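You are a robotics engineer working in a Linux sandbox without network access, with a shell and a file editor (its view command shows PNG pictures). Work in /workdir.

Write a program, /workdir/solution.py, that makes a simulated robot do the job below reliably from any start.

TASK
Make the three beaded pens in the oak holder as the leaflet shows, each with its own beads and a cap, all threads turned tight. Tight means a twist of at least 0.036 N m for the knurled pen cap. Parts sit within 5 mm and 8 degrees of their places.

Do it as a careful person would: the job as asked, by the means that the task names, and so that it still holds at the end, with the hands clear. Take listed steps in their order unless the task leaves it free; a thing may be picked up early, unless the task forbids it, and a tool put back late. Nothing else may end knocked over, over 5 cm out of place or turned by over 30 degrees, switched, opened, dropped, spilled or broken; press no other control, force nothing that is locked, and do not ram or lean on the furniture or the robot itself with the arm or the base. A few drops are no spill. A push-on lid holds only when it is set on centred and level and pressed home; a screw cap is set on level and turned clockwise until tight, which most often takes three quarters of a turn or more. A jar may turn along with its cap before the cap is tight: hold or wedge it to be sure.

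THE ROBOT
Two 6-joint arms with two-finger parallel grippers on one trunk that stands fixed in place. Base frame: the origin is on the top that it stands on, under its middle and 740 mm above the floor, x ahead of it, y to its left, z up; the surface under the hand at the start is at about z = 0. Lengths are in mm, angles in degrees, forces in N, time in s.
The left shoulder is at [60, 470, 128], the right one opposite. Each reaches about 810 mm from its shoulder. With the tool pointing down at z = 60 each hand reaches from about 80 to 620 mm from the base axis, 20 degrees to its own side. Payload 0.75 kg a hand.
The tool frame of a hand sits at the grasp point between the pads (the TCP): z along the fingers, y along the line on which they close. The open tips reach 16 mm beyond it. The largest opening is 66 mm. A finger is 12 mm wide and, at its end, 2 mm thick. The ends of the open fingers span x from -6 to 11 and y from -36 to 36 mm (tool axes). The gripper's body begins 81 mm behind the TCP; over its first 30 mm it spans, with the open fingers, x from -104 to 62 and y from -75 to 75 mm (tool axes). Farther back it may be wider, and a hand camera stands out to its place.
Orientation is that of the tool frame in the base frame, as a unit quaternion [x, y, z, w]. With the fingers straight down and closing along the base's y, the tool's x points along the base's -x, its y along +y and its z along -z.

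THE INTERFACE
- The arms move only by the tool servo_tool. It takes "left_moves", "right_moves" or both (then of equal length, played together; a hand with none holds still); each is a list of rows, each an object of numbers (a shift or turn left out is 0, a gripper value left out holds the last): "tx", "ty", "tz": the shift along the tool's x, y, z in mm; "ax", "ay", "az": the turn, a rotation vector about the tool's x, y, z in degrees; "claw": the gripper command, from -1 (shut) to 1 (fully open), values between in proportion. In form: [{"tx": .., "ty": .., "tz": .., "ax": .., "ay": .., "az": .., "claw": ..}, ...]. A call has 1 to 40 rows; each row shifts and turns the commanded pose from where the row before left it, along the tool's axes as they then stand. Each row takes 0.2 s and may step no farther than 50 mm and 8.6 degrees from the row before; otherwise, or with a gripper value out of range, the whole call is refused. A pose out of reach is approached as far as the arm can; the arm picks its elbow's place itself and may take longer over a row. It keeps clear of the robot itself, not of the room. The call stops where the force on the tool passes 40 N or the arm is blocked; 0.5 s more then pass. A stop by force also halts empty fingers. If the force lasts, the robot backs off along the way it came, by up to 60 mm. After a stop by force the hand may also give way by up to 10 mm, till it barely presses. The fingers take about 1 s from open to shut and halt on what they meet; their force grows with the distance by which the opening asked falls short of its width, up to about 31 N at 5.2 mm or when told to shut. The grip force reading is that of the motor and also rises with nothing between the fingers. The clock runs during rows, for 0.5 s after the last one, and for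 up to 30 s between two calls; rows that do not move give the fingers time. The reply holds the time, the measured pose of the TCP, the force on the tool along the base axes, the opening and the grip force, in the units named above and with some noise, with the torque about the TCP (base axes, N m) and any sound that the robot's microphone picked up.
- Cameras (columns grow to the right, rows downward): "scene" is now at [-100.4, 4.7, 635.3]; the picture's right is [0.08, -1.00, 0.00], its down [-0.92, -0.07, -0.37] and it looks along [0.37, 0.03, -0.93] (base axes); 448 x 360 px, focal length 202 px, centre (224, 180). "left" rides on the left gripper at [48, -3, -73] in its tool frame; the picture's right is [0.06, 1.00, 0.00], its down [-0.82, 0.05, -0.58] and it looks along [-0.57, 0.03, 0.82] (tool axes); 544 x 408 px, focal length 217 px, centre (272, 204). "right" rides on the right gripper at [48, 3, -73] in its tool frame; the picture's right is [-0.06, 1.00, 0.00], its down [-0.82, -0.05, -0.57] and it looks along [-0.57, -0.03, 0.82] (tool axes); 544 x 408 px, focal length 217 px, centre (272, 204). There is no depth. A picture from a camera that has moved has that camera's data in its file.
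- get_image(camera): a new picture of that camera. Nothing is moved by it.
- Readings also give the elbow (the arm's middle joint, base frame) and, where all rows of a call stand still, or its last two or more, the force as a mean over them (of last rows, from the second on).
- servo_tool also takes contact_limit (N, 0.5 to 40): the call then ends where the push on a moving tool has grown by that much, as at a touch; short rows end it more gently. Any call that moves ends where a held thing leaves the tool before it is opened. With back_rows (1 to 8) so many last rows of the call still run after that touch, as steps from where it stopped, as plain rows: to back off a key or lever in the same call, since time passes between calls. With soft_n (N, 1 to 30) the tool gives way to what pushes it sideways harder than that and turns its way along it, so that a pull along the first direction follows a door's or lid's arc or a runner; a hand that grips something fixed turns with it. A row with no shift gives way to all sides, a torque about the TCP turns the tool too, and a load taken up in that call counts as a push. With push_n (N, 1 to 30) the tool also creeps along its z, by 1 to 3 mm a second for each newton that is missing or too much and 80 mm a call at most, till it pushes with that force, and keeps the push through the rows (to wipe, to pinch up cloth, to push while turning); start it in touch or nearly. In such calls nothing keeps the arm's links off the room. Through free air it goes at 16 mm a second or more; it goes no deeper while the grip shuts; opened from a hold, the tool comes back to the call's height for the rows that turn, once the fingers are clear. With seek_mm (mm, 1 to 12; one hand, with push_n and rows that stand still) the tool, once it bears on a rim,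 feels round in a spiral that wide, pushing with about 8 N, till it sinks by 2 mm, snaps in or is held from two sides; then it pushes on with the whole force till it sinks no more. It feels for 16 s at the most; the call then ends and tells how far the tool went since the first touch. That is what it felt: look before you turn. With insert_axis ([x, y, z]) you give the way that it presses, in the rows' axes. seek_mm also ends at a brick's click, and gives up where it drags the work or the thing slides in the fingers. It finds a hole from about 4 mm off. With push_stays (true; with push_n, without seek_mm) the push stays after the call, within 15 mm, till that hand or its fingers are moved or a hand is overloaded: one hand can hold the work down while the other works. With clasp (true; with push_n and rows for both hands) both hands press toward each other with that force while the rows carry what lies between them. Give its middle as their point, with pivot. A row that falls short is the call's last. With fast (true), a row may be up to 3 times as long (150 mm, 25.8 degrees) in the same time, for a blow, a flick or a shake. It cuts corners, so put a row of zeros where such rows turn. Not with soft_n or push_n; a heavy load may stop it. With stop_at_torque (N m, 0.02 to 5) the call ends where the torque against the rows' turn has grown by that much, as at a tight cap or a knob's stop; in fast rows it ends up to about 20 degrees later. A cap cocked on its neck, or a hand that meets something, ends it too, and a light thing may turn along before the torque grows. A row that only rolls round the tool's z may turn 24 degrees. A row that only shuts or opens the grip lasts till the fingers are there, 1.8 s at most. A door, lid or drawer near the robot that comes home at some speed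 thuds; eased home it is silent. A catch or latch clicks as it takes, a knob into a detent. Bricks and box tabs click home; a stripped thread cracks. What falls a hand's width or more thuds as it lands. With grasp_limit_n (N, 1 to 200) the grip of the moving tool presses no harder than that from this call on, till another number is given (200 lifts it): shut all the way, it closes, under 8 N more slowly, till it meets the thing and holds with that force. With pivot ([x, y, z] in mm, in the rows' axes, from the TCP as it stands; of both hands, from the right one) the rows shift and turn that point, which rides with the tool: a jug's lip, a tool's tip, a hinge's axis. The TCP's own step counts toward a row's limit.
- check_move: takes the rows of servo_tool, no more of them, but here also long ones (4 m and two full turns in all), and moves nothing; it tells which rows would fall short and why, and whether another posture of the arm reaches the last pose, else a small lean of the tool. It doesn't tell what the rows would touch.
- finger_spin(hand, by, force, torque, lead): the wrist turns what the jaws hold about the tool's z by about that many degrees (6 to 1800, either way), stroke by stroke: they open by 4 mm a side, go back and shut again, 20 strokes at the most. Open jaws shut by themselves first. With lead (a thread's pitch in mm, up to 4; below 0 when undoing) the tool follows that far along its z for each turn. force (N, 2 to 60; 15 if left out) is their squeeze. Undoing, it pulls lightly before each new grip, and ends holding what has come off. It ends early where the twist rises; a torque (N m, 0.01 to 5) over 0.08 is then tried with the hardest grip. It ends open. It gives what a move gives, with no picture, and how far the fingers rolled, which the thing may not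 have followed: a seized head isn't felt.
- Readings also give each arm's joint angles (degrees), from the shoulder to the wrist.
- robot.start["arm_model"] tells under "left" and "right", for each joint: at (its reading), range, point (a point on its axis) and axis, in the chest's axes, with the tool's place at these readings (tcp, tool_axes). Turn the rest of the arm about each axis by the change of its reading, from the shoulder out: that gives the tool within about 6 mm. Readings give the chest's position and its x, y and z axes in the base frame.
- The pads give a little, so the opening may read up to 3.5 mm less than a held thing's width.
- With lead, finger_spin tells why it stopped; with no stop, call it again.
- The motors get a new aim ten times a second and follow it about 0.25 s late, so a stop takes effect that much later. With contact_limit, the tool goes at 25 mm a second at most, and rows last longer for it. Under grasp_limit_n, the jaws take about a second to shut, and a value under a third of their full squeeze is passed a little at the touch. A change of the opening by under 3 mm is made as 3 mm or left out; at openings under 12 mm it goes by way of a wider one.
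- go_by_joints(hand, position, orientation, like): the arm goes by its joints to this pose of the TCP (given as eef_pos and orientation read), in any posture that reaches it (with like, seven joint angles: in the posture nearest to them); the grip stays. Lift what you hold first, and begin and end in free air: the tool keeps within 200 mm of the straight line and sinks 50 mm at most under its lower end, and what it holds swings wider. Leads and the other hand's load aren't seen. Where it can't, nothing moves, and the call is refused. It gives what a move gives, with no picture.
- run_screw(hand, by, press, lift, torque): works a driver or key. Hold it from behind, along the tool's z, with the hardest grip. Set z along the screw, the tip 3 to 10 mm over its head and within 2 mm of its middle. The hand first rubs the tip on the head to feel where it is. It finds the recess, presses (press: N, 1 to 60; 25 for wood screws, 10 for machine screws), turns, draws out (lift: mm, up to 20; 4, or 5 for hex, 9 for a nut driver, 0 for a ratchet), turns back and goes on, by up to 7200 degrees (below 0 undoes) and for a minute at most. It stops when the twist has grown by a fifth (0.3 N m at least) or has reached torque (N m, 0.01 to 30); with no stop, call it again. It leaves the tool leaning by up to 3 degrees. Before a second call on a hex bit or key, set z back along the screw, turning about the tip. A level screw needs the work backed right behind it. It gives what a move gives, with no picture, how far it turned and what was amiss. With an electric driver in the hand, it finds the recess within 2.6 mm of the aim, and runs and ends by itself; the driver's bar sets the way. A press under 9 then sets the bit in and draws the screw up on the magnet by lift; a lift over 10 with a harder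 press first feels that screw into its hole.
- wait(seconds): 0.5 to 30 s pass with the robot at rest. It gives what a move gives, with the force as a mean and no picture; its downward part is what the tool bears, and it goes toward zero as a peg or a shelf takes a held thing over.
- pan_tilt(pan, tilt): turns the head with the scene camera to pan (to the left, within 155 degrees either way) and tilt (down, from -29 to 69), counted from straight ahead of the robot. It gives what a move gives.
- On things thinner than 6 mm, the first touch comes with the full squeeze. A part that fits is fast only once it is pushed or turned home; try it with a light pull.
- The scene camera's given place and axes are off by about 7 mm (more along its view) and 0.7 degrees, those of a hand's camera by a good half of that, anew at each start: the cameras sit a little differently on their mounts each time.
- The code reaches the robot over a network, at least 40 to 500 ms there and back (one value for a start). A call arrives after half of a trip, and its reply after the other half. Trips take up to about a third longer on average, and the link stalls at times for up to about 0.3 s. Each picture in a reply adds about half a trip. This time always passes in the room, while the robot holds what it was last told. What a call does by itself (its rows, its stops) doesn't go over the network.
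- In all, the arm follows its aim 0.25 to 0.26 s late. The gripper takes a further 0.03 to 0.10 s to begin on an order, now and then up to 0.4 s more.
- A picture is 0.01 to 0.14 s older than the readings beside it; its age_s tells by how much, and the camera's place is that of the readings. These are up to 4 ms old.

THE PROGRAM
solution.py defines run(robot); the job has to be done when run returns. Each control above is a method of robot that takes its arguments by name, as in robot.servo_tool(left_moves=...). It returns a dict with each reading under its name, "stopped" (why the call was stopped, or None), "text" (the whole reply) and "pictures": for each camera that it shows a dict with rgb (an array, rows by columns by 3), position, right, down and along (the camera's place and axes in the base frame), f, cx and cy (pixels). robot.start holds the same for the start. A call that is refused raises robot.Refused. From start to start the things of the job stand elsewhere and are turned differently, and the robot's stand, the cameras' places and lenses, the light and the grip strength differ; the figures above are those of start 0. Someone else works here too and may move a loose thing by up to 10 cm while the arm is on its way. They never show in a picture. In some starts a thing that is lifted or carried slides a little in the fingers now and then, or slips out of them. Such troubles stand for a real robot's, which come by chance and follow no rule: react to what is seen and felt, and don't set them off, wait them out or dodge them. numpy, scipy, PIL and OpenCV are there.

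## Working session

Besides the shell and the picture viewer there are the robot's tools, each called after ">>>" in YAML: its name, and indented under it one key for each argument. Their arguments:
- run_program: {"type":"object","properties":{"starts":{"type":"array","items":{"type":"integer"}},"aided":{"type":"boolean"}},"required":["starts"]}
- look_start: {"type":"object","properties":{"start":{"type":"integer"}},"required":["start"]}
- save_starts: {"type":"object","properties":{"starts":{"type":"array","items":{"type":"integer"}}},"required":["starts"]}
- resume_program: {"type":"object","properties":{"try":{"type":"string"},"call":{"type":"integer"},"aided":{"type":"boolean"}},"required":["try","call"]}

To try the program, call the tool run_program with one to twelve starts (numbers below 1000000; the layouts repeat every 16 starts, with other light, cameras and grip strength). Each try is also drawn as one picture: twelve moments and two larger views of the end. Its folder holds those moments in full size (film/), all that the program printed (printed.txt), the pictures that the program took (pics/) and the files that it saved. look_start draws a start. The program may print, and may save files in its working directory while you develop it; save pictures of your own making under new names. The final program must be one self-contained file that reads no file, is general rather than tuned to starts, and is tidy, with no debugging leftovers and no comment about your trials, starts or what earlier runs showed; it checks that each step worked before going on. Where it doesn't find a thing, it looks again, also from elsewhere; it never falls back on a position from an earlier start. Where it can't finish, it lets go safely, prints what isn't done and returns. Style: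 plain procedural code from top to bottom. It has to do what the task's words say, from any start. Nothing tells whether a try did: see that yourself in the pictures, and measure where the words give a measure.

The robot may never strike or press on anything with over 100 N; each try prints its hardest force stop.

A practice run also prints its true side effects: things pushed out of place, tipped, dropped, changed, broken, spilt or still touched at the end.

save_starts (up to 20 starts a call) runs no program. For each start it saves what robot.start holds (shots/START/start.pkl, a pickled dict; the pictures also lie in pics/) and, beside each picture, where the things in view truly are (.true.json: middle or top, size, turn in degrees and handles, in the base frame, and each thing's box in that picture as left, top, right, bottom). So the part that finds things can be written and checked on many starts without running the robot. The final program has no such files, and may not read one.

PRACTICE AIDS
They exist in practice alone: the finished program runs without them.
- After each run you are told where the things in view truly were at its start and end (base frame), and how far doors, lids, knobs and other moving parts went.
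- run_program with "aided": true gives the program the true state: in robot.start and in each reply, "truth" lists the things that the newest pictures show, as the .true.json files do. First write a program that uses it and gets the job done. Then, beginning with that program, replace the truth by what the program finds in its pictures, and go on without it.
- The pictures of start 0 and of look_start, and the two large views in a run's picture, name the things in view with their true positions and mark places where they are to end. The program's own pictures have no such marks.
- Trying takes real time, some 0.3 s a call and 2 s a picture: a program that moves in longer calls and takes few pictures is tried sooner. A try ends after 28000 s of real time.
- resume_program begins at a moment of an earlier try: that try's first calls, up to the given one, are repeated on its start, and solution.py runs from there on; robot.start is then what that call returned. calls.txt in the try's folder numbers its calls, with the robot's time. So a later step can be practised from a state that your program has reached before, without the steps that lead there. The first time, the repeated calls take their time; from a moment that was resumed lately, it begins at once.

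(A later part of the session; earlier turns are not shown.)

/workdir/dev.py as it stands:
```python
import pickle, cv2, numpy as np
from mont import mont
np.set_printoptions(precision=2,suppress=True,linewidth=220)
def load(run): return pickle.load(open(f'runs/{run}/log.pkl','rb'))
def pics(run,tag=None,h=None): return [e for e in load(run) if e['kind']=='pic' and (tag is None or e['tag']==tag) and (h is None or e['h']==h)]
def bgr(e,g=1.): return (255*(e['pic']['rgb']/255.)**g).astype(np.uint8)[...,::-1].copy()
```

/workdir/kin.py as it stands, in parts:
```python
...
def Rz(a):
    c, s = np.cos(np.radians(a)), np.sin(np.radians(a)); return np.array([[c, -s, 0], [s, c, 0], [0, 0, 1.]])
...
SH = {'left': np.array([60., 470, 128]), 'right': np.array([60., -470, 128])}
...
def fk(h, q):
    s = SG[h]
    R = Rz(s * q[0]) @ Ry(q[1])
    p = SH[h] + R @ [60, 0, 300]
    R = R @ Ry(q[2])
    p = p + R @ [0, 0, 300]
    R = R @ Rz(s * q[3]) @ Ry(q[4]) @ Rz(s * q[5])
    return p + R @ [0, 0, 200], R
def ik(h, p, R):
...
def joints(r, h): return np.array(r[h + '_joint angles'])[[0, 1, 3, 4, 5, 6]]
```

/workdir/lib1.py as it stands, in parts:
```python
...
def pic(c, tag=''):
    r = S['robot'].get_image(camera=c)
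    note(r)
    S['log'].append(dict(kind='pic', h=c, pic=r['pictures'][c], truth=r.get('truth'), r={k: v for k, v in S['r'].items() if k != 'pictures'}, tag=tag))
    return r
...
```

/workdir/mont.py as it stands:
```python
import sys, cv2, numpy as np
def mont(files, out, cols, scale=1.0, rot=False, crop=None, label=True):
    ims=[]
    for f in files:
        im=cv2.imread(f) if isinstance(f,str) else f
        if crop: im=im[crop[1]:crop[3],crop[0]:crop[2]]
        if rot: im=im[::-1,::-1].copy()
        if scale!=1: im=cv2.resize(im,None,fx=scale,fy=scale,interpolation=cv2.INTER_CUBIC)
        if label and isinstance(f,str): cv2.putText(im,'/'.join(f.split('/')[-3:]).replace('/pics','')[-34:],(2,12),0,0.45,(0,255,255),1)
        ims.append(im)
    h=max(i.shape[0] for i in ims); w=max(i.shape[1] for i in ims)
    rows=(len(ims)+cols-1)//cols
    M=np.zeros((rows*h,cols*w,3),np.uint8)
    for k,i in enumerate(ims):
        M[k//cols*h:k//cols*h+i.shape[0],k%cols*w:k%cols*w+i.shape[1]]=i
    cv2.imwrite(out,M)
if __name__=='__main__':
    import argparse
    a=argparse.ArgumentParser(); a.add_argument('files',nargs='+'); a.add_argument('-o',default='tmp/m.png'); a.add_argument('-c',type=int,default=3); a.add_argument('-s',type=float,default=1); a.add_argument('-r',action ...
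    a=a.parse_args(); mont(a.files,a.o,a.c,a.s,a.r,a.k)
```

View /workdir/tmp/a.png

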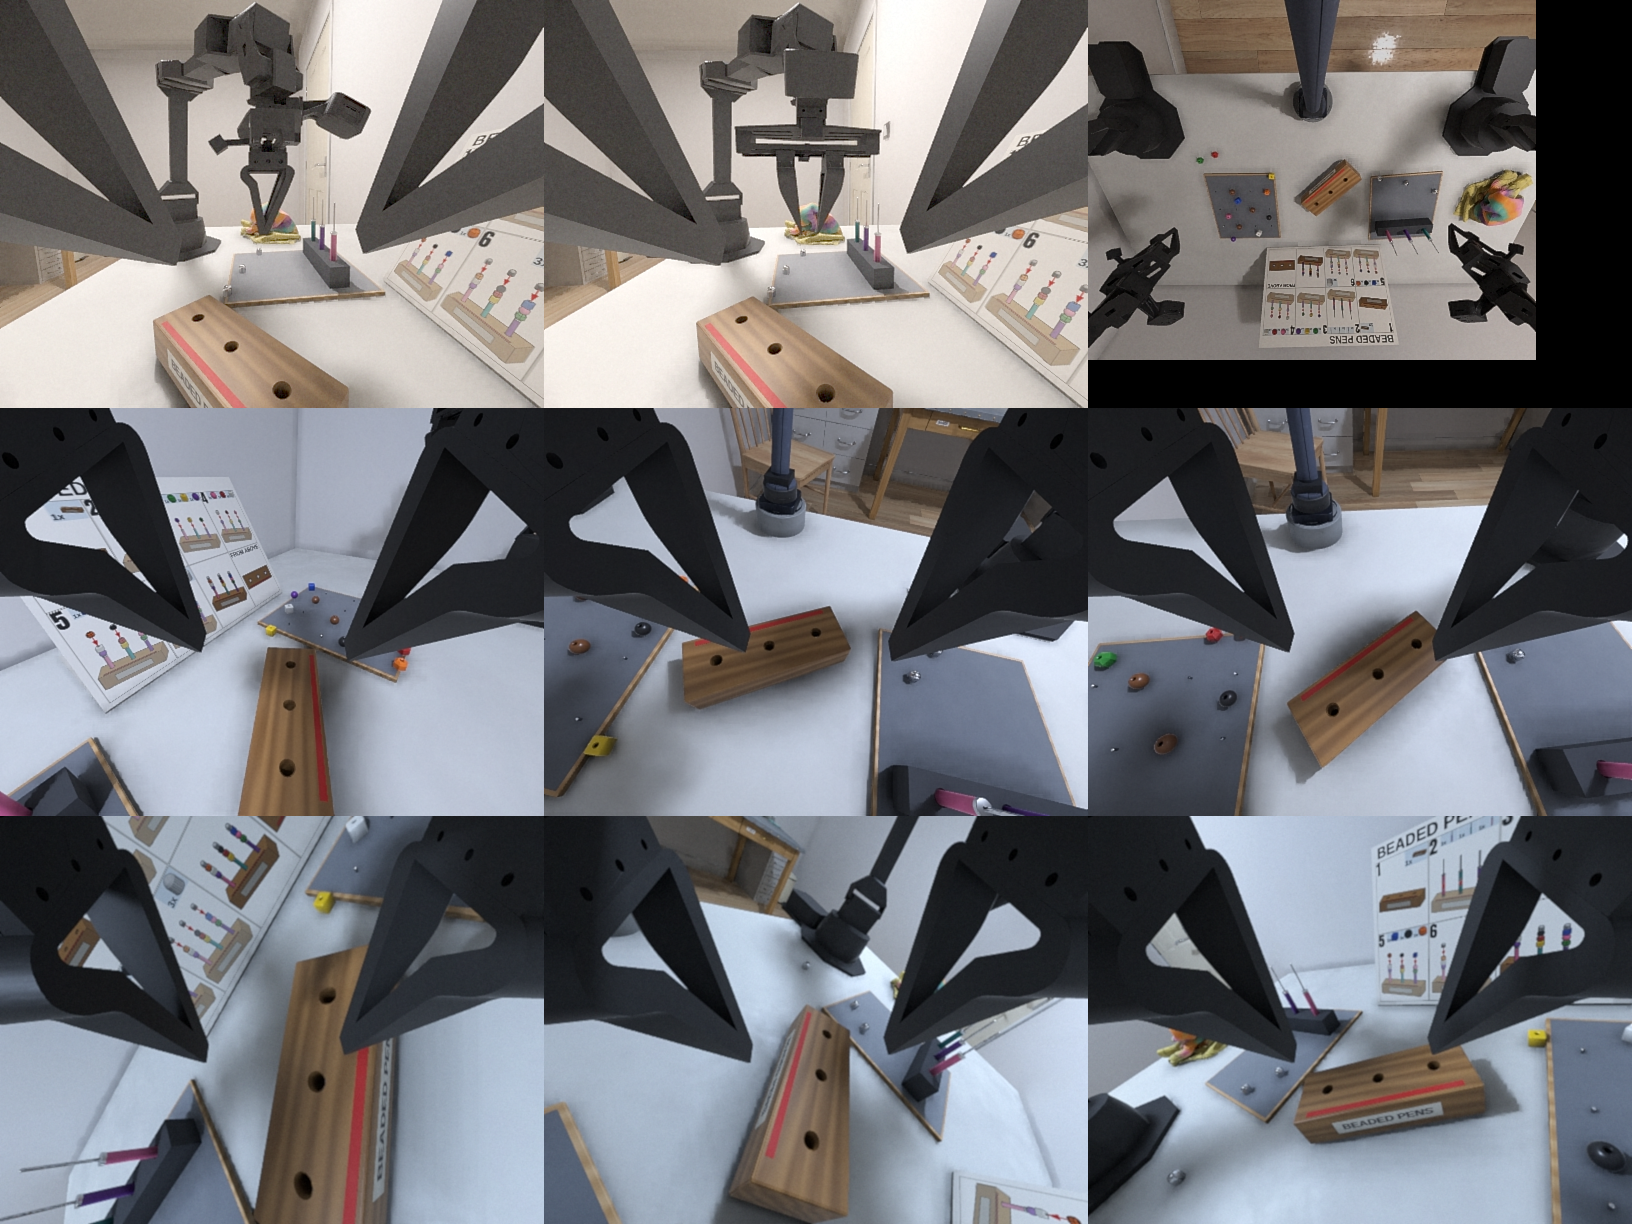

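```bash
cd /workdir; cat > vis0.py <<'EOF'
from kin import *
import cv2
from scipy.optimize import least_squares
from scipy import ndimage
def rv(v): return Rot.from_rotvec(v, degrees=True).as_matrix()
def project(cam, P):
    Q = (np.asarray(P, float) - cam['p']) @ cam['R']
    return Q[..., :2] / np.maximum(Q[..., 2:], 1) * cam['f'] + cam['c']
def mkcam(pic):
    R = np.array([pic['right'], pic['down'], pic['along']]).T
    return dict(p=np.array(pic['position'], float), R=Rot.from_matrix(R).as_matrix(), f=pic['f'], c=np.array([pic['cx'], pic['cy']]) - .5)
def white(rgb):
    g = rgb[::4, ::4].reshape(-1, 3).astype(np.float32); g = g[g.max(1) < 250]
    g = g[g.min(1) > np.percentile(g.min(1), 70)]
    w = np.median(g / g.mean(1, keepdims=True), 0)
    return w
def sample(m, uv):
    uv = np.asarray(uv, np.float32)
    return ndimage.map_coordinates(m, [uv[..., 1], uv[..., 0]], order=1, mode='nearest')
def find_edges(m, uv, n, reach, least):
    """m falls along n"""
    t = np.arange(-reach - 1.5, reach + 1.6, .5)
    tang = n[:, ::-1] * [1, -1]
    prof = np.mean([sample(m, (uv + k * tang)[:, None] + t[None, :, None] * n[:, None]) for k in (-.7, 0, .7)], 0)
    g = prof[:, :-4] - prof[:, 4:]; t = t[2:-2]
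    k = np.argmax(g[:, 1:-1] * np.exp(-.5 * (t[1:-1] / reach) ** 2), 1) + 1
    i = np.arange(len(k)); a, b, c = g[i, k - 1], g[i, k], g[i, k + 1]
    d = t[k] + .25 * np.clip((a - c) / np.minimum(a - 2 * b + c, -1e-6), -2, 2)
    return uv + d[:, None] * n, b > least
HD = dict(L=95., W=35., H=45., pitch=55., r=6.5, sx=82., s0=-31., s1=-25.)
def seg(a, b, inside, n):
    a, b = np.array(a, float), np.array(b, float)
    P = a + np.linspace(.06, .94, n)[:, None] * (b - a)
    return P, np.tile((b - a) / np.linalg.norm(b - a), (n, 1)), np.tile(np.array(inside, float), (n, 1))
def holder_edges(eye, D=HD):
    L, W, H = D['L'], D['W'], D['H']
    E = []
    corners = [(-L, -W), (L, -W), (L, W), (-L, W)]
    normals = [(0, -1), (1, 0), (0, 1), (-1, 0)]
    seen = [np.dot(eye[:2] - np.array(c), n) > 0 for c, n in zip(corners, normals)]
    for k in range(4):
        a, b = corners[k], corners[(k + 1) % 4]
        z = 0 if seen[k] else H
        E.append(('wood',) + seg((*a, z), (*b, z), (0, 0, H / 2), 16 if k % 2 == 0 else 8))
        if seen[k] != seen[k - 1]: E.append(('wood',) + seg((*a, 0), (*a, H), (0, 0, H / 2), 5))
    mid = (0, (D['s0'] + D['s1']) / 2, H)
    for y in (D['s0'], D['s1']): E.append(('red',) + seg((-D['sx'], y, H), (D['sx'], y, H), mid, 12))
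    for x in (-D['sx'], D['sx']): E.append(('red',) + seg((x, D['s0'] + 2, H), (x, D['s1'] - 2, H), mid, 2))
    a = np.arange(14) * np.pi / 7
    for k in (-1, 0, 1):
        c = np.array([k * D['pitch'], 0, H])
        E.append(('dark', c + D['r'] * np.c_[np.cos(a), np.sin(a), 0 * a], np.c_[-np.sin(a), np.cos(a), 0 * a], np.tile(c, (14, 1))))
    return np.concatenate([[e[0]] * len(e[1]) for e in E]), *[np.concatenate([e[k] for e in E]) for k in (1, 2, 3)]
def maps(im):
    s = im.sum(2) + 20
    return dict(wood=(im[..., 0] - im[..., 2]) / s / .25, red=(im[..., 0] - im[..., 1]) / s / .3, dark=-im[..., 0] / cv2.blur(im[..., 0] + 5, (25, 25)) / .6)
def fit_holder(cam, M, free, reaches=(16, 8, 4, 2, 2)):
    """cam in the holder frame"""
    cam = dict(cam); c0 = dict(cam); x = np.zeros(6)
    def at(x): return dict(c0, p=c0['p'] + x[:3], R=rv(x[3:]) @ c0['R'])
    if reaches[0] > 10:
        best = None
        wood = np.where(free, np.clip(cv2.morphologyEx(M['wood'], cv2.MORPH_OPEN, np.ones((7, 7))), 0, .8) - .4, 0).astype(np.float32)
        box = np.array([(a, b, c) for a in (-95, 95) for b in (-35, 35) for c in (0, 45)])
        t = np.zeros(wood.shape, np.float32); cv2.fillConvexPoly(t, cv2.convexHull(project(cam, box).astype(np.int32)), 1)
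        sc = cv2.matchTemplate(np.pad(wood, 50), t, cv2.TM_CCORR)
        sh = np.array(np.unravel_index(sc.argmax(), sc.shape))[::-1] - 50
        d = (np.array([0, 0, 30]) - cam['p']) @ cam['R'][:, 2]
        x[:3] = -cam['R'][:, :2] @ sh * d / cam['f']
    for reach in reaches:
        cam = at(x)
        kind, P, T, I = holder_edges(cam['p'])
        uv = project(cam, P); t = project(cam, P + T * .1) - uv
        n = t[:, ::-1] * [1, -1] / np.linalg.norm(t, axis=1, keepdims=True)
        n *= np.sign(((uv - project(cam, I)) * n).sum(1))[:, None]
        ok = (uv > 3).all(1) & (uv < np.array(free.shape[::-1]) - 4).all(1) & (sample(free.astype(np.float32), uv) > .99)
        e = uv.copy()
        for k in M:
            i = kind == k
            e[i], good = find_edges(M[k], uv[i], n[i], reach, .15); ok[i] &= good
        if reach > 10: ok &= kind == 'wood'
        o = least_squares(lambda x: np.r_[((project(at(x), P[ok]) - e[ok]) * n[ok]).sum(1) / (reach / 6), x[:3] / 20, x[3:] / 5], x, loss='cauchy')
        x = o.x
    return at(x), dict(kind=kind[ok], P=P[ok], e=e[ok], n=n[ok], res=o.fun[:-6] * reach / 6)
EOF
cat > an2.py <<'EOF'
from vis0 import *
from dev import *
TR={0:(284,-17,-175),14:(261,51,-45),11:(300,75,-58)}
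ALL={}; ims=[]
for s in TR:
    for h in SH:
        E=pics(f'005_start{s}','cal',h)
        mx=np.percentile([e['pic']['rgb'].max(2) for e in E],85,axis=0)
        free=cv2.erode((mx>np.percentile(mx,90)*.62).astype(np.uint8),np.ones((9,9)))>0
        w=np.median([white(e['pic']['rgb']) for e in E],0)
        for e in E:
            cam=mkcam(e['pic']); Rh=Rz(TR[s][2]); cam['p']=Rh.T@(cam['p']-[*TR[s][:2],0]); cam['R']=Rh.T@cam['R']
            c,obs=fit_holder(cam,maps(e['pic']['rgb']/w.astype(np.float32)),free)
            ALL.setdefault((s,h),[]).append((e['r'],e['pic'],c,obs))
            if s==14 and len(ims)<30:
                im=bgr(e); im[~free]//=2
                im=cv2.resize(im,None,fx=2,fy=2)
                for p in project(c,holder_edges(c['p'])[1]): cv2.circle(im,tuple((p*2+.5).round().astype(int)),2,(0,255,0),-1)
                ims.append(im)
        print(s,h,w,[(len(o[3]['res']),round(float(np.median(np.abs(o[3]['res']))),2)) for o in ALL[s,h]])
pickle.dump(ALL,open('tmp/all.pkl','wb'))
mont(ims[::8],'tmp/a.png',2,.8,True)
EOF
python3 an2.py
```

```text
0 left [1.02 0.99 0.99] [(72, 0.25), (82, 0.21), (92, 0.28), (82, 0.26), (82, 0.28), (77, 0.17), (67, 0.32), (80, 0.36), (69, 0.21), (88, 0.27), (71, 0.18), (100, 0.21), (86, 0.25), (103, 0.23), (94, 0.33), (106, 0.18), (94, 0.21), (67, 0.24), (92, 0.4), (96, 0.22), (94, 0.28), (90, 0.34), (98, 0.25), (86, 0.24)]
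0 right [1.09 1.   0.91] [(86, 0.37), (94, 0.28), (119, 0.38), (95, 0.26), (99, 0.34), (100, 0.23), (89, 0.24), (92, 0.42), (104, 0.3), (118, 0.35), (94, 0.35), (106, 0.48), (78, 0.28), (72, 0.28), (113, 0.35), (77, 0.51), (71, 0.89), (89, 0.17), (95, 0.2), (71, 0.29), (115, 0.34), (89, 0.48), (95, 0.29), (84, 0.36)]
14 left [1.03 1.   0.97] [(82, 0.17), (60, 0.22), (87, 0.29), (104, 0.27), (95, 0.31), (52, 0.13), (62, 0.23), (73, 0.2), (59, 0.52), (76, 0.34), (96, 0.41), (102, 0.2), (87, 0.32), (104, 0.24), (58, 0.23), (103, 0.24), (64, 0.22), (57, 0.27), (110, 0.33), (96, 0.26), (87, 0.32), (79, 0.23), (103, 0.23), (56, 0.11)]
14 right [1.05 1.   0.95] [(118, 0.22), (102, 0.24), (47, 0.16), (50, 0.33), (115, 0.34), (88, 0.26), (82, 0.22), (81, 0.22), (65, 0.34), (37, 0.1), (72, 0.42), (77, 0.25), (83, 0.29), (39, 0.22), (91, 0.16), (56, 0.16), (113, 0.26), (109, 0.21), (80, 0.34), (66, 0.15), (49, 0.1), (83, 0.17), (95, 0.4), (64, 0.17)]
11 left [0.94 0.99 1.07] [(72, 0.24), (58, 0.21), (93, 0.24), (115, 0.34), (71, 0.19), (97, 0.21), (103, 0.23), (74, 0.17), (95, 0.39), (89, 0.45), (99, 0.55), (85, 0.15), (80, 0.2), (93, 0.29), (95, 0.26), (83, 0.25), (94, 0.17), (96, 0.25), (89, 0.3), (88, 0.2), (74, 0.2), (86, 0.31), (79, 0.17), (86, 0.32)]
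11 right [0.92 0.99 1.09] [(57, 0.24), (76, 0.32), (74, 0.28), (68, 0.66), (92, 0.25), (84, 0.39), (86, 0.33), (70, 0.2), (68, 0.26), (93, 0.43), (64, 0.42), (63, 0.26), (80, 0.21), (99, 0.31), (85, 0.37), (78, 0.53), (83, 0.3), (77, 0.38), (94, 0.19), (80, 0.26), (94, 0.35), (92, 0.43), (74, 0.28), (67, 0.65)]
```

View /workdir/tmp/a.png

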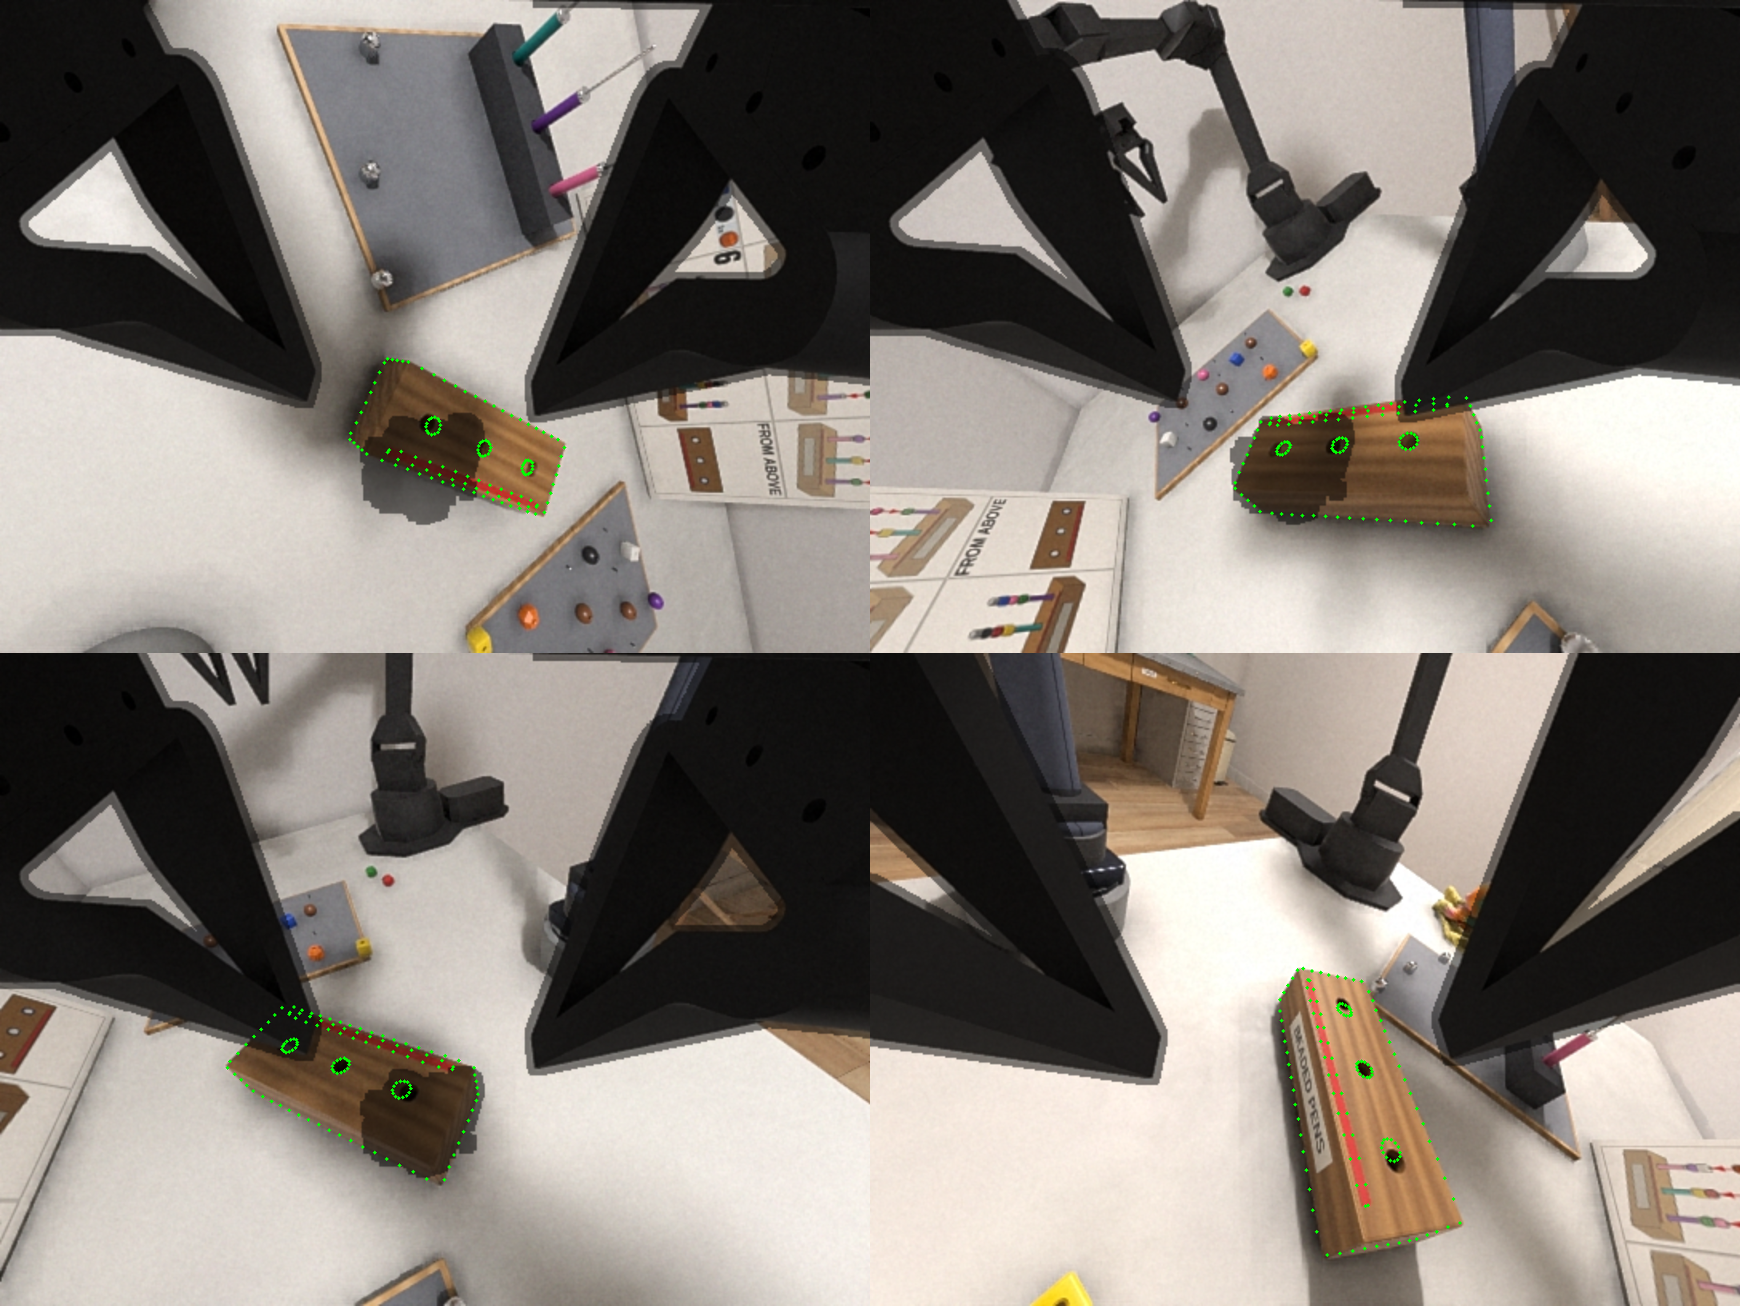

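```bash
cd /workdir; python3 - <<'EOF'
from vis0 import *
from dev import *
ALL=pickle.load(open('tmp/all.pkl','rb'))
X,Y=np.meshgrid(np.arange(-105,105,.2),np.arange(45,-45,-.2))
P=np.stack([X,Y,X*0+45],-1); O=[]
for k in ALL:
    for r,pic,c,obs in ALL[k]:
        if len(obs['res'])>85:
            uv=project(c,P).astype(np.float32); O.append(cv2.remap(pic['rgb'],uv[...,0],uv[...,1],cv2.INTER_CUBIC))
m=np.median(O,0).astype(np.uint8)
cv2.imwrite('tmp/a.png',m[...,::-1])
row=m[225,:,0].astype(float); t=(np.median(row)+row.min())/2
print(X[0][np.where(np.diff(row<t))[0]]+.1)
for x in (-57,0,57):
    col=m[:,int((x+105)*5),0].astype(float); print(Y[:,0][np.where(np.diff(col<t))[0]]-.1)
red=(m[...,0].astype(float)-m[...,1])/m.sum(2)
col=red[:,300:700].mean(1); t=(col.max()+np.median(col))/2; print(Y[:,0][np.where(np.diff(col>t))[0]]-.1)
row=red[col.argmax()]; print(X[0][np.where(np.diff(row>t))[0]]+.1)
EOF
```

```text
[-67.3 -54.3  -6.3   6.1  54.7  66.5]
[ 5.3 -4.7]
[ 6.5 -6.1]
[ 5.5 -5.1]
[-25.1 -31.1]
[-81.7  80.9]
```

View /workdir/tmp/a.png

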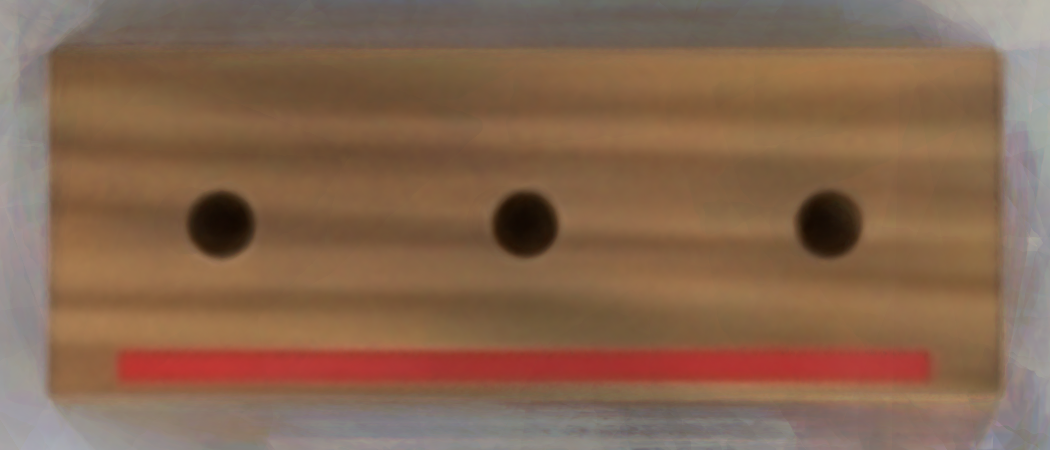

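```bash
cd /workdir; sed -i "s/pitch=55., r=6.5, sx=82./pitch=60., r=6.7, sx=80./" vis0.py
python3 - <<'EOF'
import re
s=open('vis0.py').read()
a=s.index('def maps'); b=s.index('def fit_holder')
s=s[:a]+'''def maps(im):
    R, G, B = im[..., 0], im[..., 1], im[..., 2]
    lvl = np.percentile(im[::4, ::4].mean(2), 85)
    return dict(wood=(R - B) / lvl / .35, red=(R - 2 * G + B) / lvl / .5, dark=-R / lvl / .4)
'''+s[b:]
open('vis0.py','w').write(s)
s=open('an2.py').read()
s=s.replace("mx=np.percentile([e['pic']['rgb'].max(2) for e in E],85,axis=0)","mx=np.max([e['pic']['rgb'].max(2) for e in E],axis=0)").replace("*.62","*.45")
s=s.replace("[(len(o[3]['res']),round(float(np.median(np.abs(o[3]['res']))),2)) for o in ALL[s,h]]","np.array([np.median(np.abs(o[3]['res'])) for o in ALL[s,h]])")
open('an2.py','w').write(s)
EOF
python3 an2.py
cat > an3.py <<'EOF'
from vis0 import *
from dev import *
ALL=pickle.load(open('tmp/all.pkl','rb'))
TR={0:(284,-17,-175),14:(261,51,-45),11:(300,75,-58)}
def grav(q):
    a=np.radians([q[1]+11.3,q[1]+q[2],q[1]+q[2]+q[4]]); return np.sin(a)
for k in ALL:
    s,h=k
    D=[]
    for r,pic,c,obs in ALL[k]:
        p,R=np.array(r[h+'_eef_pos']),Rot.from_quat(r[h+'_orientation']).as_matrix()
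        g=mkcam(pic)
        D.append((ik(h,p,R),R.T@(g['p']-p),R.T@g['R'],g,obs,c,joints(r,h)))
    pc=np.mean([d[1] for d in D],0); Rc=Rot.from_matrix([d[2] for d in D]).mean().as_matrix()
    Rh=Rz(TR[s][2]); ph=np.array([*TR[s][:2],0])
    def cam(x,d,prev):
        q=d[0]; dq=x[:6].copy()
        if len(x)>16:
            g=grav(q); dq+=[0,x[16]*(g[0]*1+g[1]*.6+g[2]*.2),x[17]*(g[1]+g[2]*.3),0,x[18]*g[2],0]
        if len(x)>19: dq+=x[19:25]*np.sign(q-prev)
        p,R=fk(h,q+dq); RH=Rh@Rz(x[12])
        return dict(d[3],p=RH.T@(p+R@(pc+x[6:9])-ph-[x[13],x[14],0]),R=RH.T@R@rv(x[9:12])@Rc,f=217.1+x[15])
    def res(x):
        out=[((project(cam(x,d,D[i-1][0]),d[4]['P'])-d[4]['e'])*d[4]['n']).sum(1) for i,d in enumerate(D)]
        return np.r_[np.concatenate(out),x[9:12]/.5,x[12:15]/.1]
    for n in (16,19,25):
        o=least_squares(res,np.zeros(n),loss='soft_l1',f_scale=.3)
        dp=np.array([cam(o.x,d,D[i-1][0])['p']-d[5]['p'] for i,d in enumerate(D)])
        print(k,o.x[:6],o.x[6:9]+pc,o.x[9:12],o.x[15:],'res %.2f %.2f'%(np.median(np.abs(o.fun)),np.percentile(np.abs(o.fun),90)))
    print('   free fit',np.median(np.abs(np.concatenate([d[4]['res'] for d in D]))), {str(kk):round(float(np.median(np.concatenate([d[4]['res'][d[4]['kind']==kk] for d in D]))),2) for kk in ('wood','red','dark')}, 'pc sd',np.std([d[1] for d in D],0), 'q diff',np.std([d[0]-d[6] for d in D],0))
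EOF
python3 an3.py
```

```text
0 left [1.02 0.99 0.99] [0.2  0.22 0.27 0.22 0.35 0.22 0.23 0.25 0.18 0.27 0.2  0.21 0.2  0.32 0.23 0.22 0.28 0.23 0.26 0.22 0.18 0.25 0.29 0.22]
0 right [1.09 1.   0.91] [0.26 0.18 0.28 0.28 0.23 0.24 0.24 0.42 0.24 0.28 0.23 0.31 0.35 0.28 0.24 0.24 0.32 0.23 0.25 0.17 0.17 0.22 0.23 0.24]
14 left [1.03 1.   0.97] [0.19 0.23 0.25 0.31 0.34 0.22 0.23 0.23 0.25 0.2  0.26 0.24 0.25 0.24 0.19 0.21 0.21 0.2  0.23 0.2  0.25 0.17 0.2  0.13]
14 right [1.05 1.   0.95] [0.23 0.15 0.15 0.04 0.2  0.11 0.08 0.21 0.15 0.06 0.11 0.35 0.28 0.32 0.25 0.16 0.29 0.27 0.18 0.21 0.12 0.22 0.39 0.24]
11 left [0.94 0.99 1.07] [0.27 0.21 0.34 0.24 0.19 0.2  0.22 0.29 0.25 0.26 0.3  0.29 0.29 0.18 0.21 0.23 0.19 0.31 0.21 0.25 0.27 0.18 0.22 0.25]
11 right [0.92 0.99 1.09] [0.44 0.39 0.4  0.29 0.39 0.24 0.38 0.3  0.29 0.3  0.35 0.39 0.37 0.33 0.41 0.39 0.4  0.35 0.26 0.34 0.4  0.23 0.32 0.67]
(0, 'left') [ 0.6  -1.19  1.26 -1.48 -1.12  1.43] [ 46.26  -2.69 -65.73] [ 0.2  -0.57 -0.  ] [-3.82] res 0.47 1.26
(0, 'left') [ 0.58 -0.43  0.44 -1.48 -1.13  1.41] [ 46.34  -2.67 -69.51] [ 0.2  -0.58 -0.  ] [-3.76 -0.25  0.7  -0.9 ] res 0.47 1.25
(0, 'left') [ 0.59 -0.47  0.6  -1.49 -0.98  1.49] [ 46.52  -2.59 -68.58] [ 0.25 -0.59 -0.  ] [-3.71 -0.27  0.46 -0.76 -0.    0.04 -0.01  0.   -0.07 -0.01] res 0.46 1.24
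   free fit 0.23334029324261824 {'wood': 0.22, 'red': -0.03, 'dark': 0.24} pc sd [0.54 0.59 0.45] q diff [0.04 0.04 0.08 0.09 0.09 0.12]
(0, 'right') [-0.56 -0.93  1.33  1.22 -0.92 -0.5 ] [ 44.94   3.75 -67.08] [-0.21  0.13  0.  ] [-4.05] res 0.56 1.58
(0, 'right') [-0.64 -1.33  0.72  1.24 -0.85 -0.44] [ 44.98   4.04 -67.99] [-0.15  0.22 -0.  ] [-3.15  0.29  0.76 -0.19] res 0.53 1.54
(0, 'right') [-0.66 -1.36  0.92  1.25 -0.83 -0.5 ] [ 45.21   4.03 -68.04] [-0.14  0.13  0.  ] [-3.28  0.34  0.57 -0.21  0.01 -0.02 -0.01 -0.02 -0.02  0.01] res 0.53 1.52
   free fit 0.2458898391684733 {'wood': 0.35, 'red': -0.09, 'dark': 0.15} pc sd [0.75 0.61 0.37] q diff [0.05 0.04 0.07 0.13 0.07 0.13]
(14, 'left') [-0.03  0.21  0.31  2.74 -2.3   2.25] [ 46.1   -6.81 -80.44] [ 0.11 -0.03  0.  ] [-1.94] res 0.40 1.09
(14, 'left') [ 0.04  1.    0.94  2.78 -2.34  2.21] [ 45.99  -6.84 -80.99] [ 0.09 -0.09 -0.  ] [-2.46 -0.45 -0.93  0.08] res 0.38 1.07
(14, 'left') [ 0.06  1.25  1.25  2.76 -2.47  2.21] [ 45.93  -6.89 -81.96] [ 0.08 -0.09 -0.  ] [-2.52 -0.61 -1.16 -0.08 -0.    0.01 -0.02  0.01 -0.01  0.04] res 0.37 1.07
   free fit 0.22473614197642372 {'wood': 0.15, 'red': -0.04, 'dark': 0.23} pc sd [0.64 0.69 0.32] q diff [0.05 0.05 0.08 0.11 0.09 0.12]
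(14, 'right') [ 1.5  -0.01  0.08 -3.61 -0.94  2.06] [ 37.06   1.77 -58.63] [ 0.02 -0.03 -0.  ] [0.22] res 0.58 4.91
(14, 'right') [ 1.51 -0.22  1.82 -3.62 -1.04  1.93] [ 37.43   1.62 -56.97] [ 0.01 -0.17  0.  ] [-0.3  -0.03 -1.5   0.42] res 0.51 4.95
(14, 'right') [ 1.56 -0.37  2.08 -3.65 -1.09  1.95] [ 37.36   1.73 -55.93] [ 0.05 -0.09  0.  ] [-0.18  0.01 -1.78  0.75 -0.01 -0.02 -0.02  0.02 -0.03 -0.04] res 0.52 5.22
   free fit 0.1988168646738412 {'wood': 0.07, 'red': -0.05, 'dark': 0.29} pc sd [0.81 0.57 0.32] q diff [0.04 0.04 0.07 0.1  0.08 0.11]
(11, 'left') [ 1.9   0.06  0.16 -3.58 -1.64 -0.63] [ 47.27  -1.64 -76.04] [-0.15  0.32 -0.  ] [-1.13] res 0.42 1.37
(11, 'left') [ 1.81  1.08  0.69 -3.52 -1.88 -0.65] [ 46.79  -1.76 -80.91] [-0.18  0.37 -0.  ] [-1.62 -0.36 -0.49 -0.82] res 0.40 1.32
(11, 'left') [ 1.81  1.03  0.4  -3.52 -1.78 -0.66] [ 46.88  -1.74 -80.5 ] [-0.17  0.33 -0.  ] [-1.76 -0.3  -0.28 -0.77  0.01 -0.05 -0.07 -0.01 -0.04 -0.  ] res 0.40 1.34
   free fit 0.24123589699279036 {'wood': 0.16, 'red': -0.01, 'dark': 0.33} pc sd [0.53 0.74 0.41] q diff [0.04 0.08 0.12 0.08 0.11 0.09]
(11, 'right') [ 0.24 -0.35 -0.27  1.23 -1.25  0.91] [ 52.31   3.62 -78.29] [-0.42 -0.11 -0.  ] [-3.82] res 0.54 1.52
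(11, 'right') [ 0.25 -0.01 -0.42  1.24 -1.24  0.89] [ 52.29   3.7  -79.12] [-0.39 -0.14 -0.  ] [-4.08 -0.13  0.06 -0.23] res 0.54 1.53
(11, 'right') [ 0.19 -0.94  0.2   1.18 -1.17  0.84] [ 52.38   3.39 -77.73] [-0.46 -0.19 -0.  ] [-4.02  0.22 -0.05 -0.14  0.02 -0.01 -0.01  0.02 -0.03 -0.07] res 0.53 1.52
   free fit 0.3541796632041295 {'wood': 0.22, 'red': -0.02, 'dark': 0.52} pc sd [0.49 0.44 0.31] q diff [0.04 0.04 0.07 0.1  0.09 0.11]
```

```bash
cd /workdir; cat > an3.py <<'EOF'
from vis0 import *
from dev import *
ALL=pickle.load(open('tmp/all.pkl','rb'))
TR={0:(284,-17,-175),14:(261,51,-45),11:(300,75,-58)}
def grav(q):
    a=np.radians([q[1]+11.3,q[1]+q[2],q[1]+q[2]+q[4]]); return np.sin(a)
for k in ALL:
    s,h=k
    if k==(14,'right'): continue
    D=[]
    for r,pic,c,obs in ALL[k]:
        p,R=np.array(r[h+'_eef_pos']),Rot.from_quat(r[h+'_orientation']).as_matrix()
        g=mkcam(pic)
        D.append([p,R,R.T@g['R'],g,obs,c])
    Rc=Rot.from_matrix([d[2] for d in D]).mean().as_matrix()
    A=np.concatenate([np.c_[d[1],np.eye(3)] for d in D]); b=np.concatenate([d[3]['p']-d[0] for d in D])
    x=np.linalg.lstsq(A,b,rcond=None)[0]; pc=x[:3]; cb=x[3:]
    print(k,'pc',pc,'base off',cb,'sd',(A@x-b).reshape(-1,3).std(0),'rot sd',np.std([Rot.from_matrix(Rc.T@d[2]).as_rotvec(degrees=True) for d in D],0), np.round(Rc,4).tolist())
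    for d in D:
        R=d[3]['R']@Rc.T; d[0]=ik(h,d[3]['p']-cb-R@pc,R); o=d[4]; o['ki']=(o['kind']=='red')+2*(o['kind']=='dark')
    Rh=Rz(TR[s][2]); ph=np.array([*TR[s][:2],0])
    def cam(x,d):
        q=d[0]; dq=x[:6].copy()
        g=grav(q); dq+=[0,x[16]*(g[0]*1+g[1]*.6+g[2]*.2),x[17]*(g[1]+g[2]*.3),0,x[18]*g[2],0]
        p,R=fk(h,q+dq); RH=Rh@Rz(x[12])
        return dict(d[3],p=RH.T@(p+R@(pc+x[6:9])-ph-[x[13],x[14],x[25]]),R=RH.T@R@rv(x[9:12])@Rc,f=217.1+x[15],c=d[3]['c']+x[22:24])
    def proj(x,d):
        c=cam(x,d); u=(project(c,d[4]['P'])-c['c'])/c['f']
        return u*(1+x[24]/100*(u**2).sum(1,keepdims=True))*c['f']+c['c']
    def res(y):
        x=np.zeros(26); x[idx]=y
        out=[((proj(x,d)-d[4]['e'])*d[4]['n']).sum(1)-x[19:22][d[4]['ki']] for i,d in enumerate(D)]
        return np.r_[np.concatenate(out),x[9:12]/.5,x[13:15]/.1]
    base=list(range(15))+[19,20,21]
    for idx in (base,base+[15],base+[15,16,17,18],base+[15,22,23,24],list(range(26))):
        o=least_squares(res,np.zeros(len(idx)),loss='soft_l1',f_scale=.3); x=np.zeros(26); x[idx]=o.x
        print('  ',x[:6],x[6:9]+pc,x[9:12],'f',x[15:16],'g',x[16:19],'b',x[19:22],'c,k,z',x[22:],'res %.2f %.2f'%(np.median(np.abs(o.fun)),np.percentile(np.abs(o.fun),90)))
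EOF
python3 an3.py
```

```text
(0, 'left') pc [ 47.71  -2.93 -73.36] base off [ 0.17 -1.04 -1.83] sd [0.29 0.39 0.43] rot sd [0.1  0.13 0.13] [[0.058, -0.8167, -0.5741], [0.9983, 0.0475, 0.0333], [0.0, -0.5751, 0.8181]]
   [ 0.49 -0.01  0.09 -1.35 -0.39  1.22] [ 47.62  -2.87 -71.36] [ 0.16 -0.44 -0.  ] f [0.] g [0. 0. 0.] b [0.94 0.01 0.29] c,k,z [0. 0. 0. 0.] res 0.17 0.55
   [ 0.49 -0.03  0.12 -1.34 -0.41  1.21] [ 47.25  -2.84 -70.57] [ 0.15 -0.47 -0.  ] f [-0.91] g [0. 0. 0.] b [0.93 0.01 0.29] c,k,z [0. 0. 0. 0.] res 0.16 0.54
   [ 0.5  -0.01  0.17 -1.34 -0.42  1.21] [ 47.22  -2.82 -70.34] [ 0.16 -0.48 -0.  ] f [-1.] g [-0.02 -0.08  0.06] b [0.92 0.01 0.29] c,k,z [0. 0. 0. 0.] res 0.16 0.55
   [ 0.48 -0.03  0.13 -1.33 -0.43  1.19] [ 46.97  -2.66 -69.63] [ 0.14 -0.67 -0.  ] f [-1.66] g [0. 0. 0.] b [0.91 0.01 0.29] c,k,z [ 0.16  0.45 -0.54  0.  ] res 0.16 0.54
   [ 0.5   0.05  0.01 -1.33 -0.51  1.19] [ 46.99  -2.65 -69.04] [ 0.15 -0.7  -0.  ] f [-1.65] g [-0.02  0.14  0.04] b [0.91 0.01 0.29] c,k,z [ 0.14  0.59 -0.56 -1.33] res 0.17 0.54
(0, 'right') pc [ 47.86   2.88 -73.48] base off [ 0.74 -0.68  0.22] sd [0.4  0.36 0.4 ] rot sd [0.14 0.1  0.16] [[-0.0618, -0.8164, -0.5741], [0.9981, -0.0508, -0.0352], [-0.0005, -0.5752, 0.818]]
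   [-0.49 -0.21  0.63  1.12 -0.49 -0.52] [ 46.57   4.01 -70.57] [-0.13  0.05  0.  ] f [0.] g [0. 0. 0.] b [ 1.21 -0.09  0.19] c,k,z [0. 0. 0. 0.] res 0.21 0.70
   [-0.49 -0.19  0.61  1.12 -0.48 -0.52] [ 46.77   4.   -71.21] [-0.13  0.1   0.  ] f [0.89] g [0. 0. 0.] b [ 1.24 -0.09  0.2 ] c,k,z [0. 0. 0. 0.] res 0.20 0.70
   [-0.51 -0.54  0.9   1.11 -0.45 -0.52] [ 46.8    4.   -70.27] [-0.13  0.12  0.  ] f [1.08] g [ 0.14 -0.2   0.27] b [ 1.24 -0.09  0.2 ] c,k,z [0. 0. 0. 0.] res 0.20 0.71
   [-0.49 -0.18  0.61  1.12 -0.48 -0.51] [ 46.8    3.97 -71.44] [-0.12  0.15 -0.  ] f [1.01] g [0. 0. 0.] b [ 1.24 -0.09  0.2 ] c,k,z [-0.11 -0.09  0.17  0.  ] res 0.20 0.70
   [-0.51 -0.66  0.92  1.12 -0.36 -0.5 ] [ 46.84   3.9  -71.25] [-0.13  0.2  -0.  ] f [1.29] g [ 0.17 -0.28  0.21] b [ 1.25 -0.09  0.2 ] c,k,z [-0.15 -0.13  0.28  1.73] res 0.19 0.71
(14, 'left') pc [ 47.74  -2.94 -73.79] base off [ 0.63 -1.02 -2.17] sd [0.32 0.33 0.3 ] rot sd [0.1  0.12 0.1 ] [[0.0589, -0.817, -0.5736], [0.9983, 0.0484, 0.0335], [0.0004, -0.5746, 0.8185]]
   [-0.16  0.11  0.46  2.83 -2.32  2.14] [ 47.05  -7.18 -80.22] [ 0.05 -0.1   0.  ] f [0.] g [0. 0. 0.] b [ 0.97 -0.03  0.31] c,k,z [0. 0. 0. 0.] res 0.23 0.64
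   [-0.16  0.1   0.46  2.82 -2.33  2.14] [ 47.4   -7.23 -81.16] [ 0.04 -0.03  0.  ] f [1.09] g [0. 0. 0.] b [ 0.98 -0.03  0.31] c,k,z [0. 0. 0. 0.] res 0.23 0.62
   [-0.35 -1.43  1.21  2.82 -2.11  2.13] [ 47.61  -7.14 -77.58] [ 0.08  0.04 -0.  ] f [1.93] g [ 0.7  -0.29  0.86] b [ 1.13 -0.01  0.32] c,k,z [0. 0. 0. 0.] res 0.20 0.62
   [-0.16  0.1   0.47  2.82 -2.32  2.15] [ 47.07  -7.02 -79.97] [0.01 0.05 0.  ] f [0.28] g [0. 0. 0.] b [ 0.96 -0.03  0.31] c,k,z [ 0.32 -0.68 -0.23  0.  ] res 0.23 0.62
   [-0.37 -1.45  1.42  2.83 -1.81  2.12] [ 47.07  -7.06 -79.56] [ 0.03  0.04 -0.  ] f [1.1] g [ 0.63 -0.71  0.54] b [ 1.12 -0.01  0.32] c,k,z [ 0.22 -0.21 -0.42  5.08] res 0.20 0.60
(11, 'left') pc [ 47.74  -2.83 -73.37] base off [-0.33 -0.79 -1.63] sd [0.19 0.29 0.42] rot sd [0.07 0.09 0.06] [[0.06, -0.8168, -0.5738], [0.9982, 0.0489, 0.0348], [-0.0003, -0.5749, 0.8182]]
   [ 1.81  0.55 -0.12 -3.45 -1.4  -0.58] [ 48.86  -1.43 -76.35] [-0.12 -0.08 -0.  ] f [0.] g [0. 0. 0.] b [1.15 0.03 0.41] c,k,z [0. 0. 0. 0.] res 0.28 0.86
   [ 1.81  0.57 -0.14 -3.44 -1.38 -0.58] [ 49.39  -1.55 -77.69] [-0.13 -0.   -0.  ] f [1.5] g [0. 0. 0.] b [1.16 0.03 0.41] c,k,z [0. 0. 0. 0.] res 0.27 0.86
   [ 1.8   0.67 -0.98 -3.44 -1.41 -0.56] [ 49.46  -1.69 -78.58] [-0.16 -0.    0.  ] f [1.67] g [-0.    0.84 -0.41] b [1.18 0.03 0.41] c,k,z [0. 0. 0. 0.] res 0.27 0.85
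   [ 1.81  0.53 -0.12 -3.45 -1.38 -0.57] [ 49.31  -1.55 -77.32] [-0.17 -0.27  0.  ] f [1.3] g [0. 0. 0.] b [1.17 0.03 0.41] c,k,z [ 0.1   1.02 -0.48  0.  ] res 0.27 0.85
   [ 1.79  0.61 -1.01 -3.43 -1.37 -0.57] [ 49.33  -1.65 -79.43] [-0.18 -0.22  0.  ] f [1.59] g [-0.    0.85 -0.56] b [1.19 0.03 0.41] c,k,z [ 0.04  0.96 -0.39  1.52] res 0.27 0.85
(11, 'right') pc [ 47.7    2.95 -73.27] base off [ 0.09 -0.76  0.07] sd [0.16 0.23 0.33] rot sd [0.06 0.09 0.09] [[-0.0594, -0.8164, -0.5744], [0.9982, -0.0484, -0.0344], [0.0002, -0.5754, 0.8178]]
   [ 0.24  0.2  -0.74  1.24 -1.01  0.92] [ 52.5    3.5  -82.17] [-0.44  0.16  0.  ] f [0.] g [0. 0. 0.] b [1.29 0.04 0.58] c,k,z [0. 0. 0. 0.] res 0.41 1.29
   [ 0.24  0.21 -0.74  1.24 -1.01  0.91] [ 52.44   3.49 -82.  ] [-0.44  0.15  0.  ] f [-0.31] g [0. 0. 0.] b [1.27 0.04 0.58] c,k,z [0. 0. 0. 0.] res 0.40 1.29
   [ 0.2   0.39 -1.25  1.25 -0.94  0.89] [ 52.47   3.46 -83.54] [-0.45  0.13  0.  ] f [-0.37] g [-0.05  0.56 -0.55] b [1.29 0.05 0.58] c,k,z [0. 0. 0. 0.] res 0.40 1.28
   [ 0.25  0.18 -0.72  1.21 -1.02  0.84] [ 52.35   3.65 -81.84] [-0.66  0.04  0.  ] f [-0.3] g [0. 0. 0.] b [1.28 0.04 0.58] c,k,z [ 1.11  0.38 -0.27  0.  ] res 0.40 1.30
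   [ 0.19  0.17 -1.36  1.24 -0.68  0.81] [ 52.31   3.87 -86.  ] [-0.57  0.11  0.  ] f [-0.09] g [-0.06  0.56 -0.99] b [1.34 0.04 0.58] c,k,z [ 1.    0.2  -0.25  5.15] res 0.40 1.26
```

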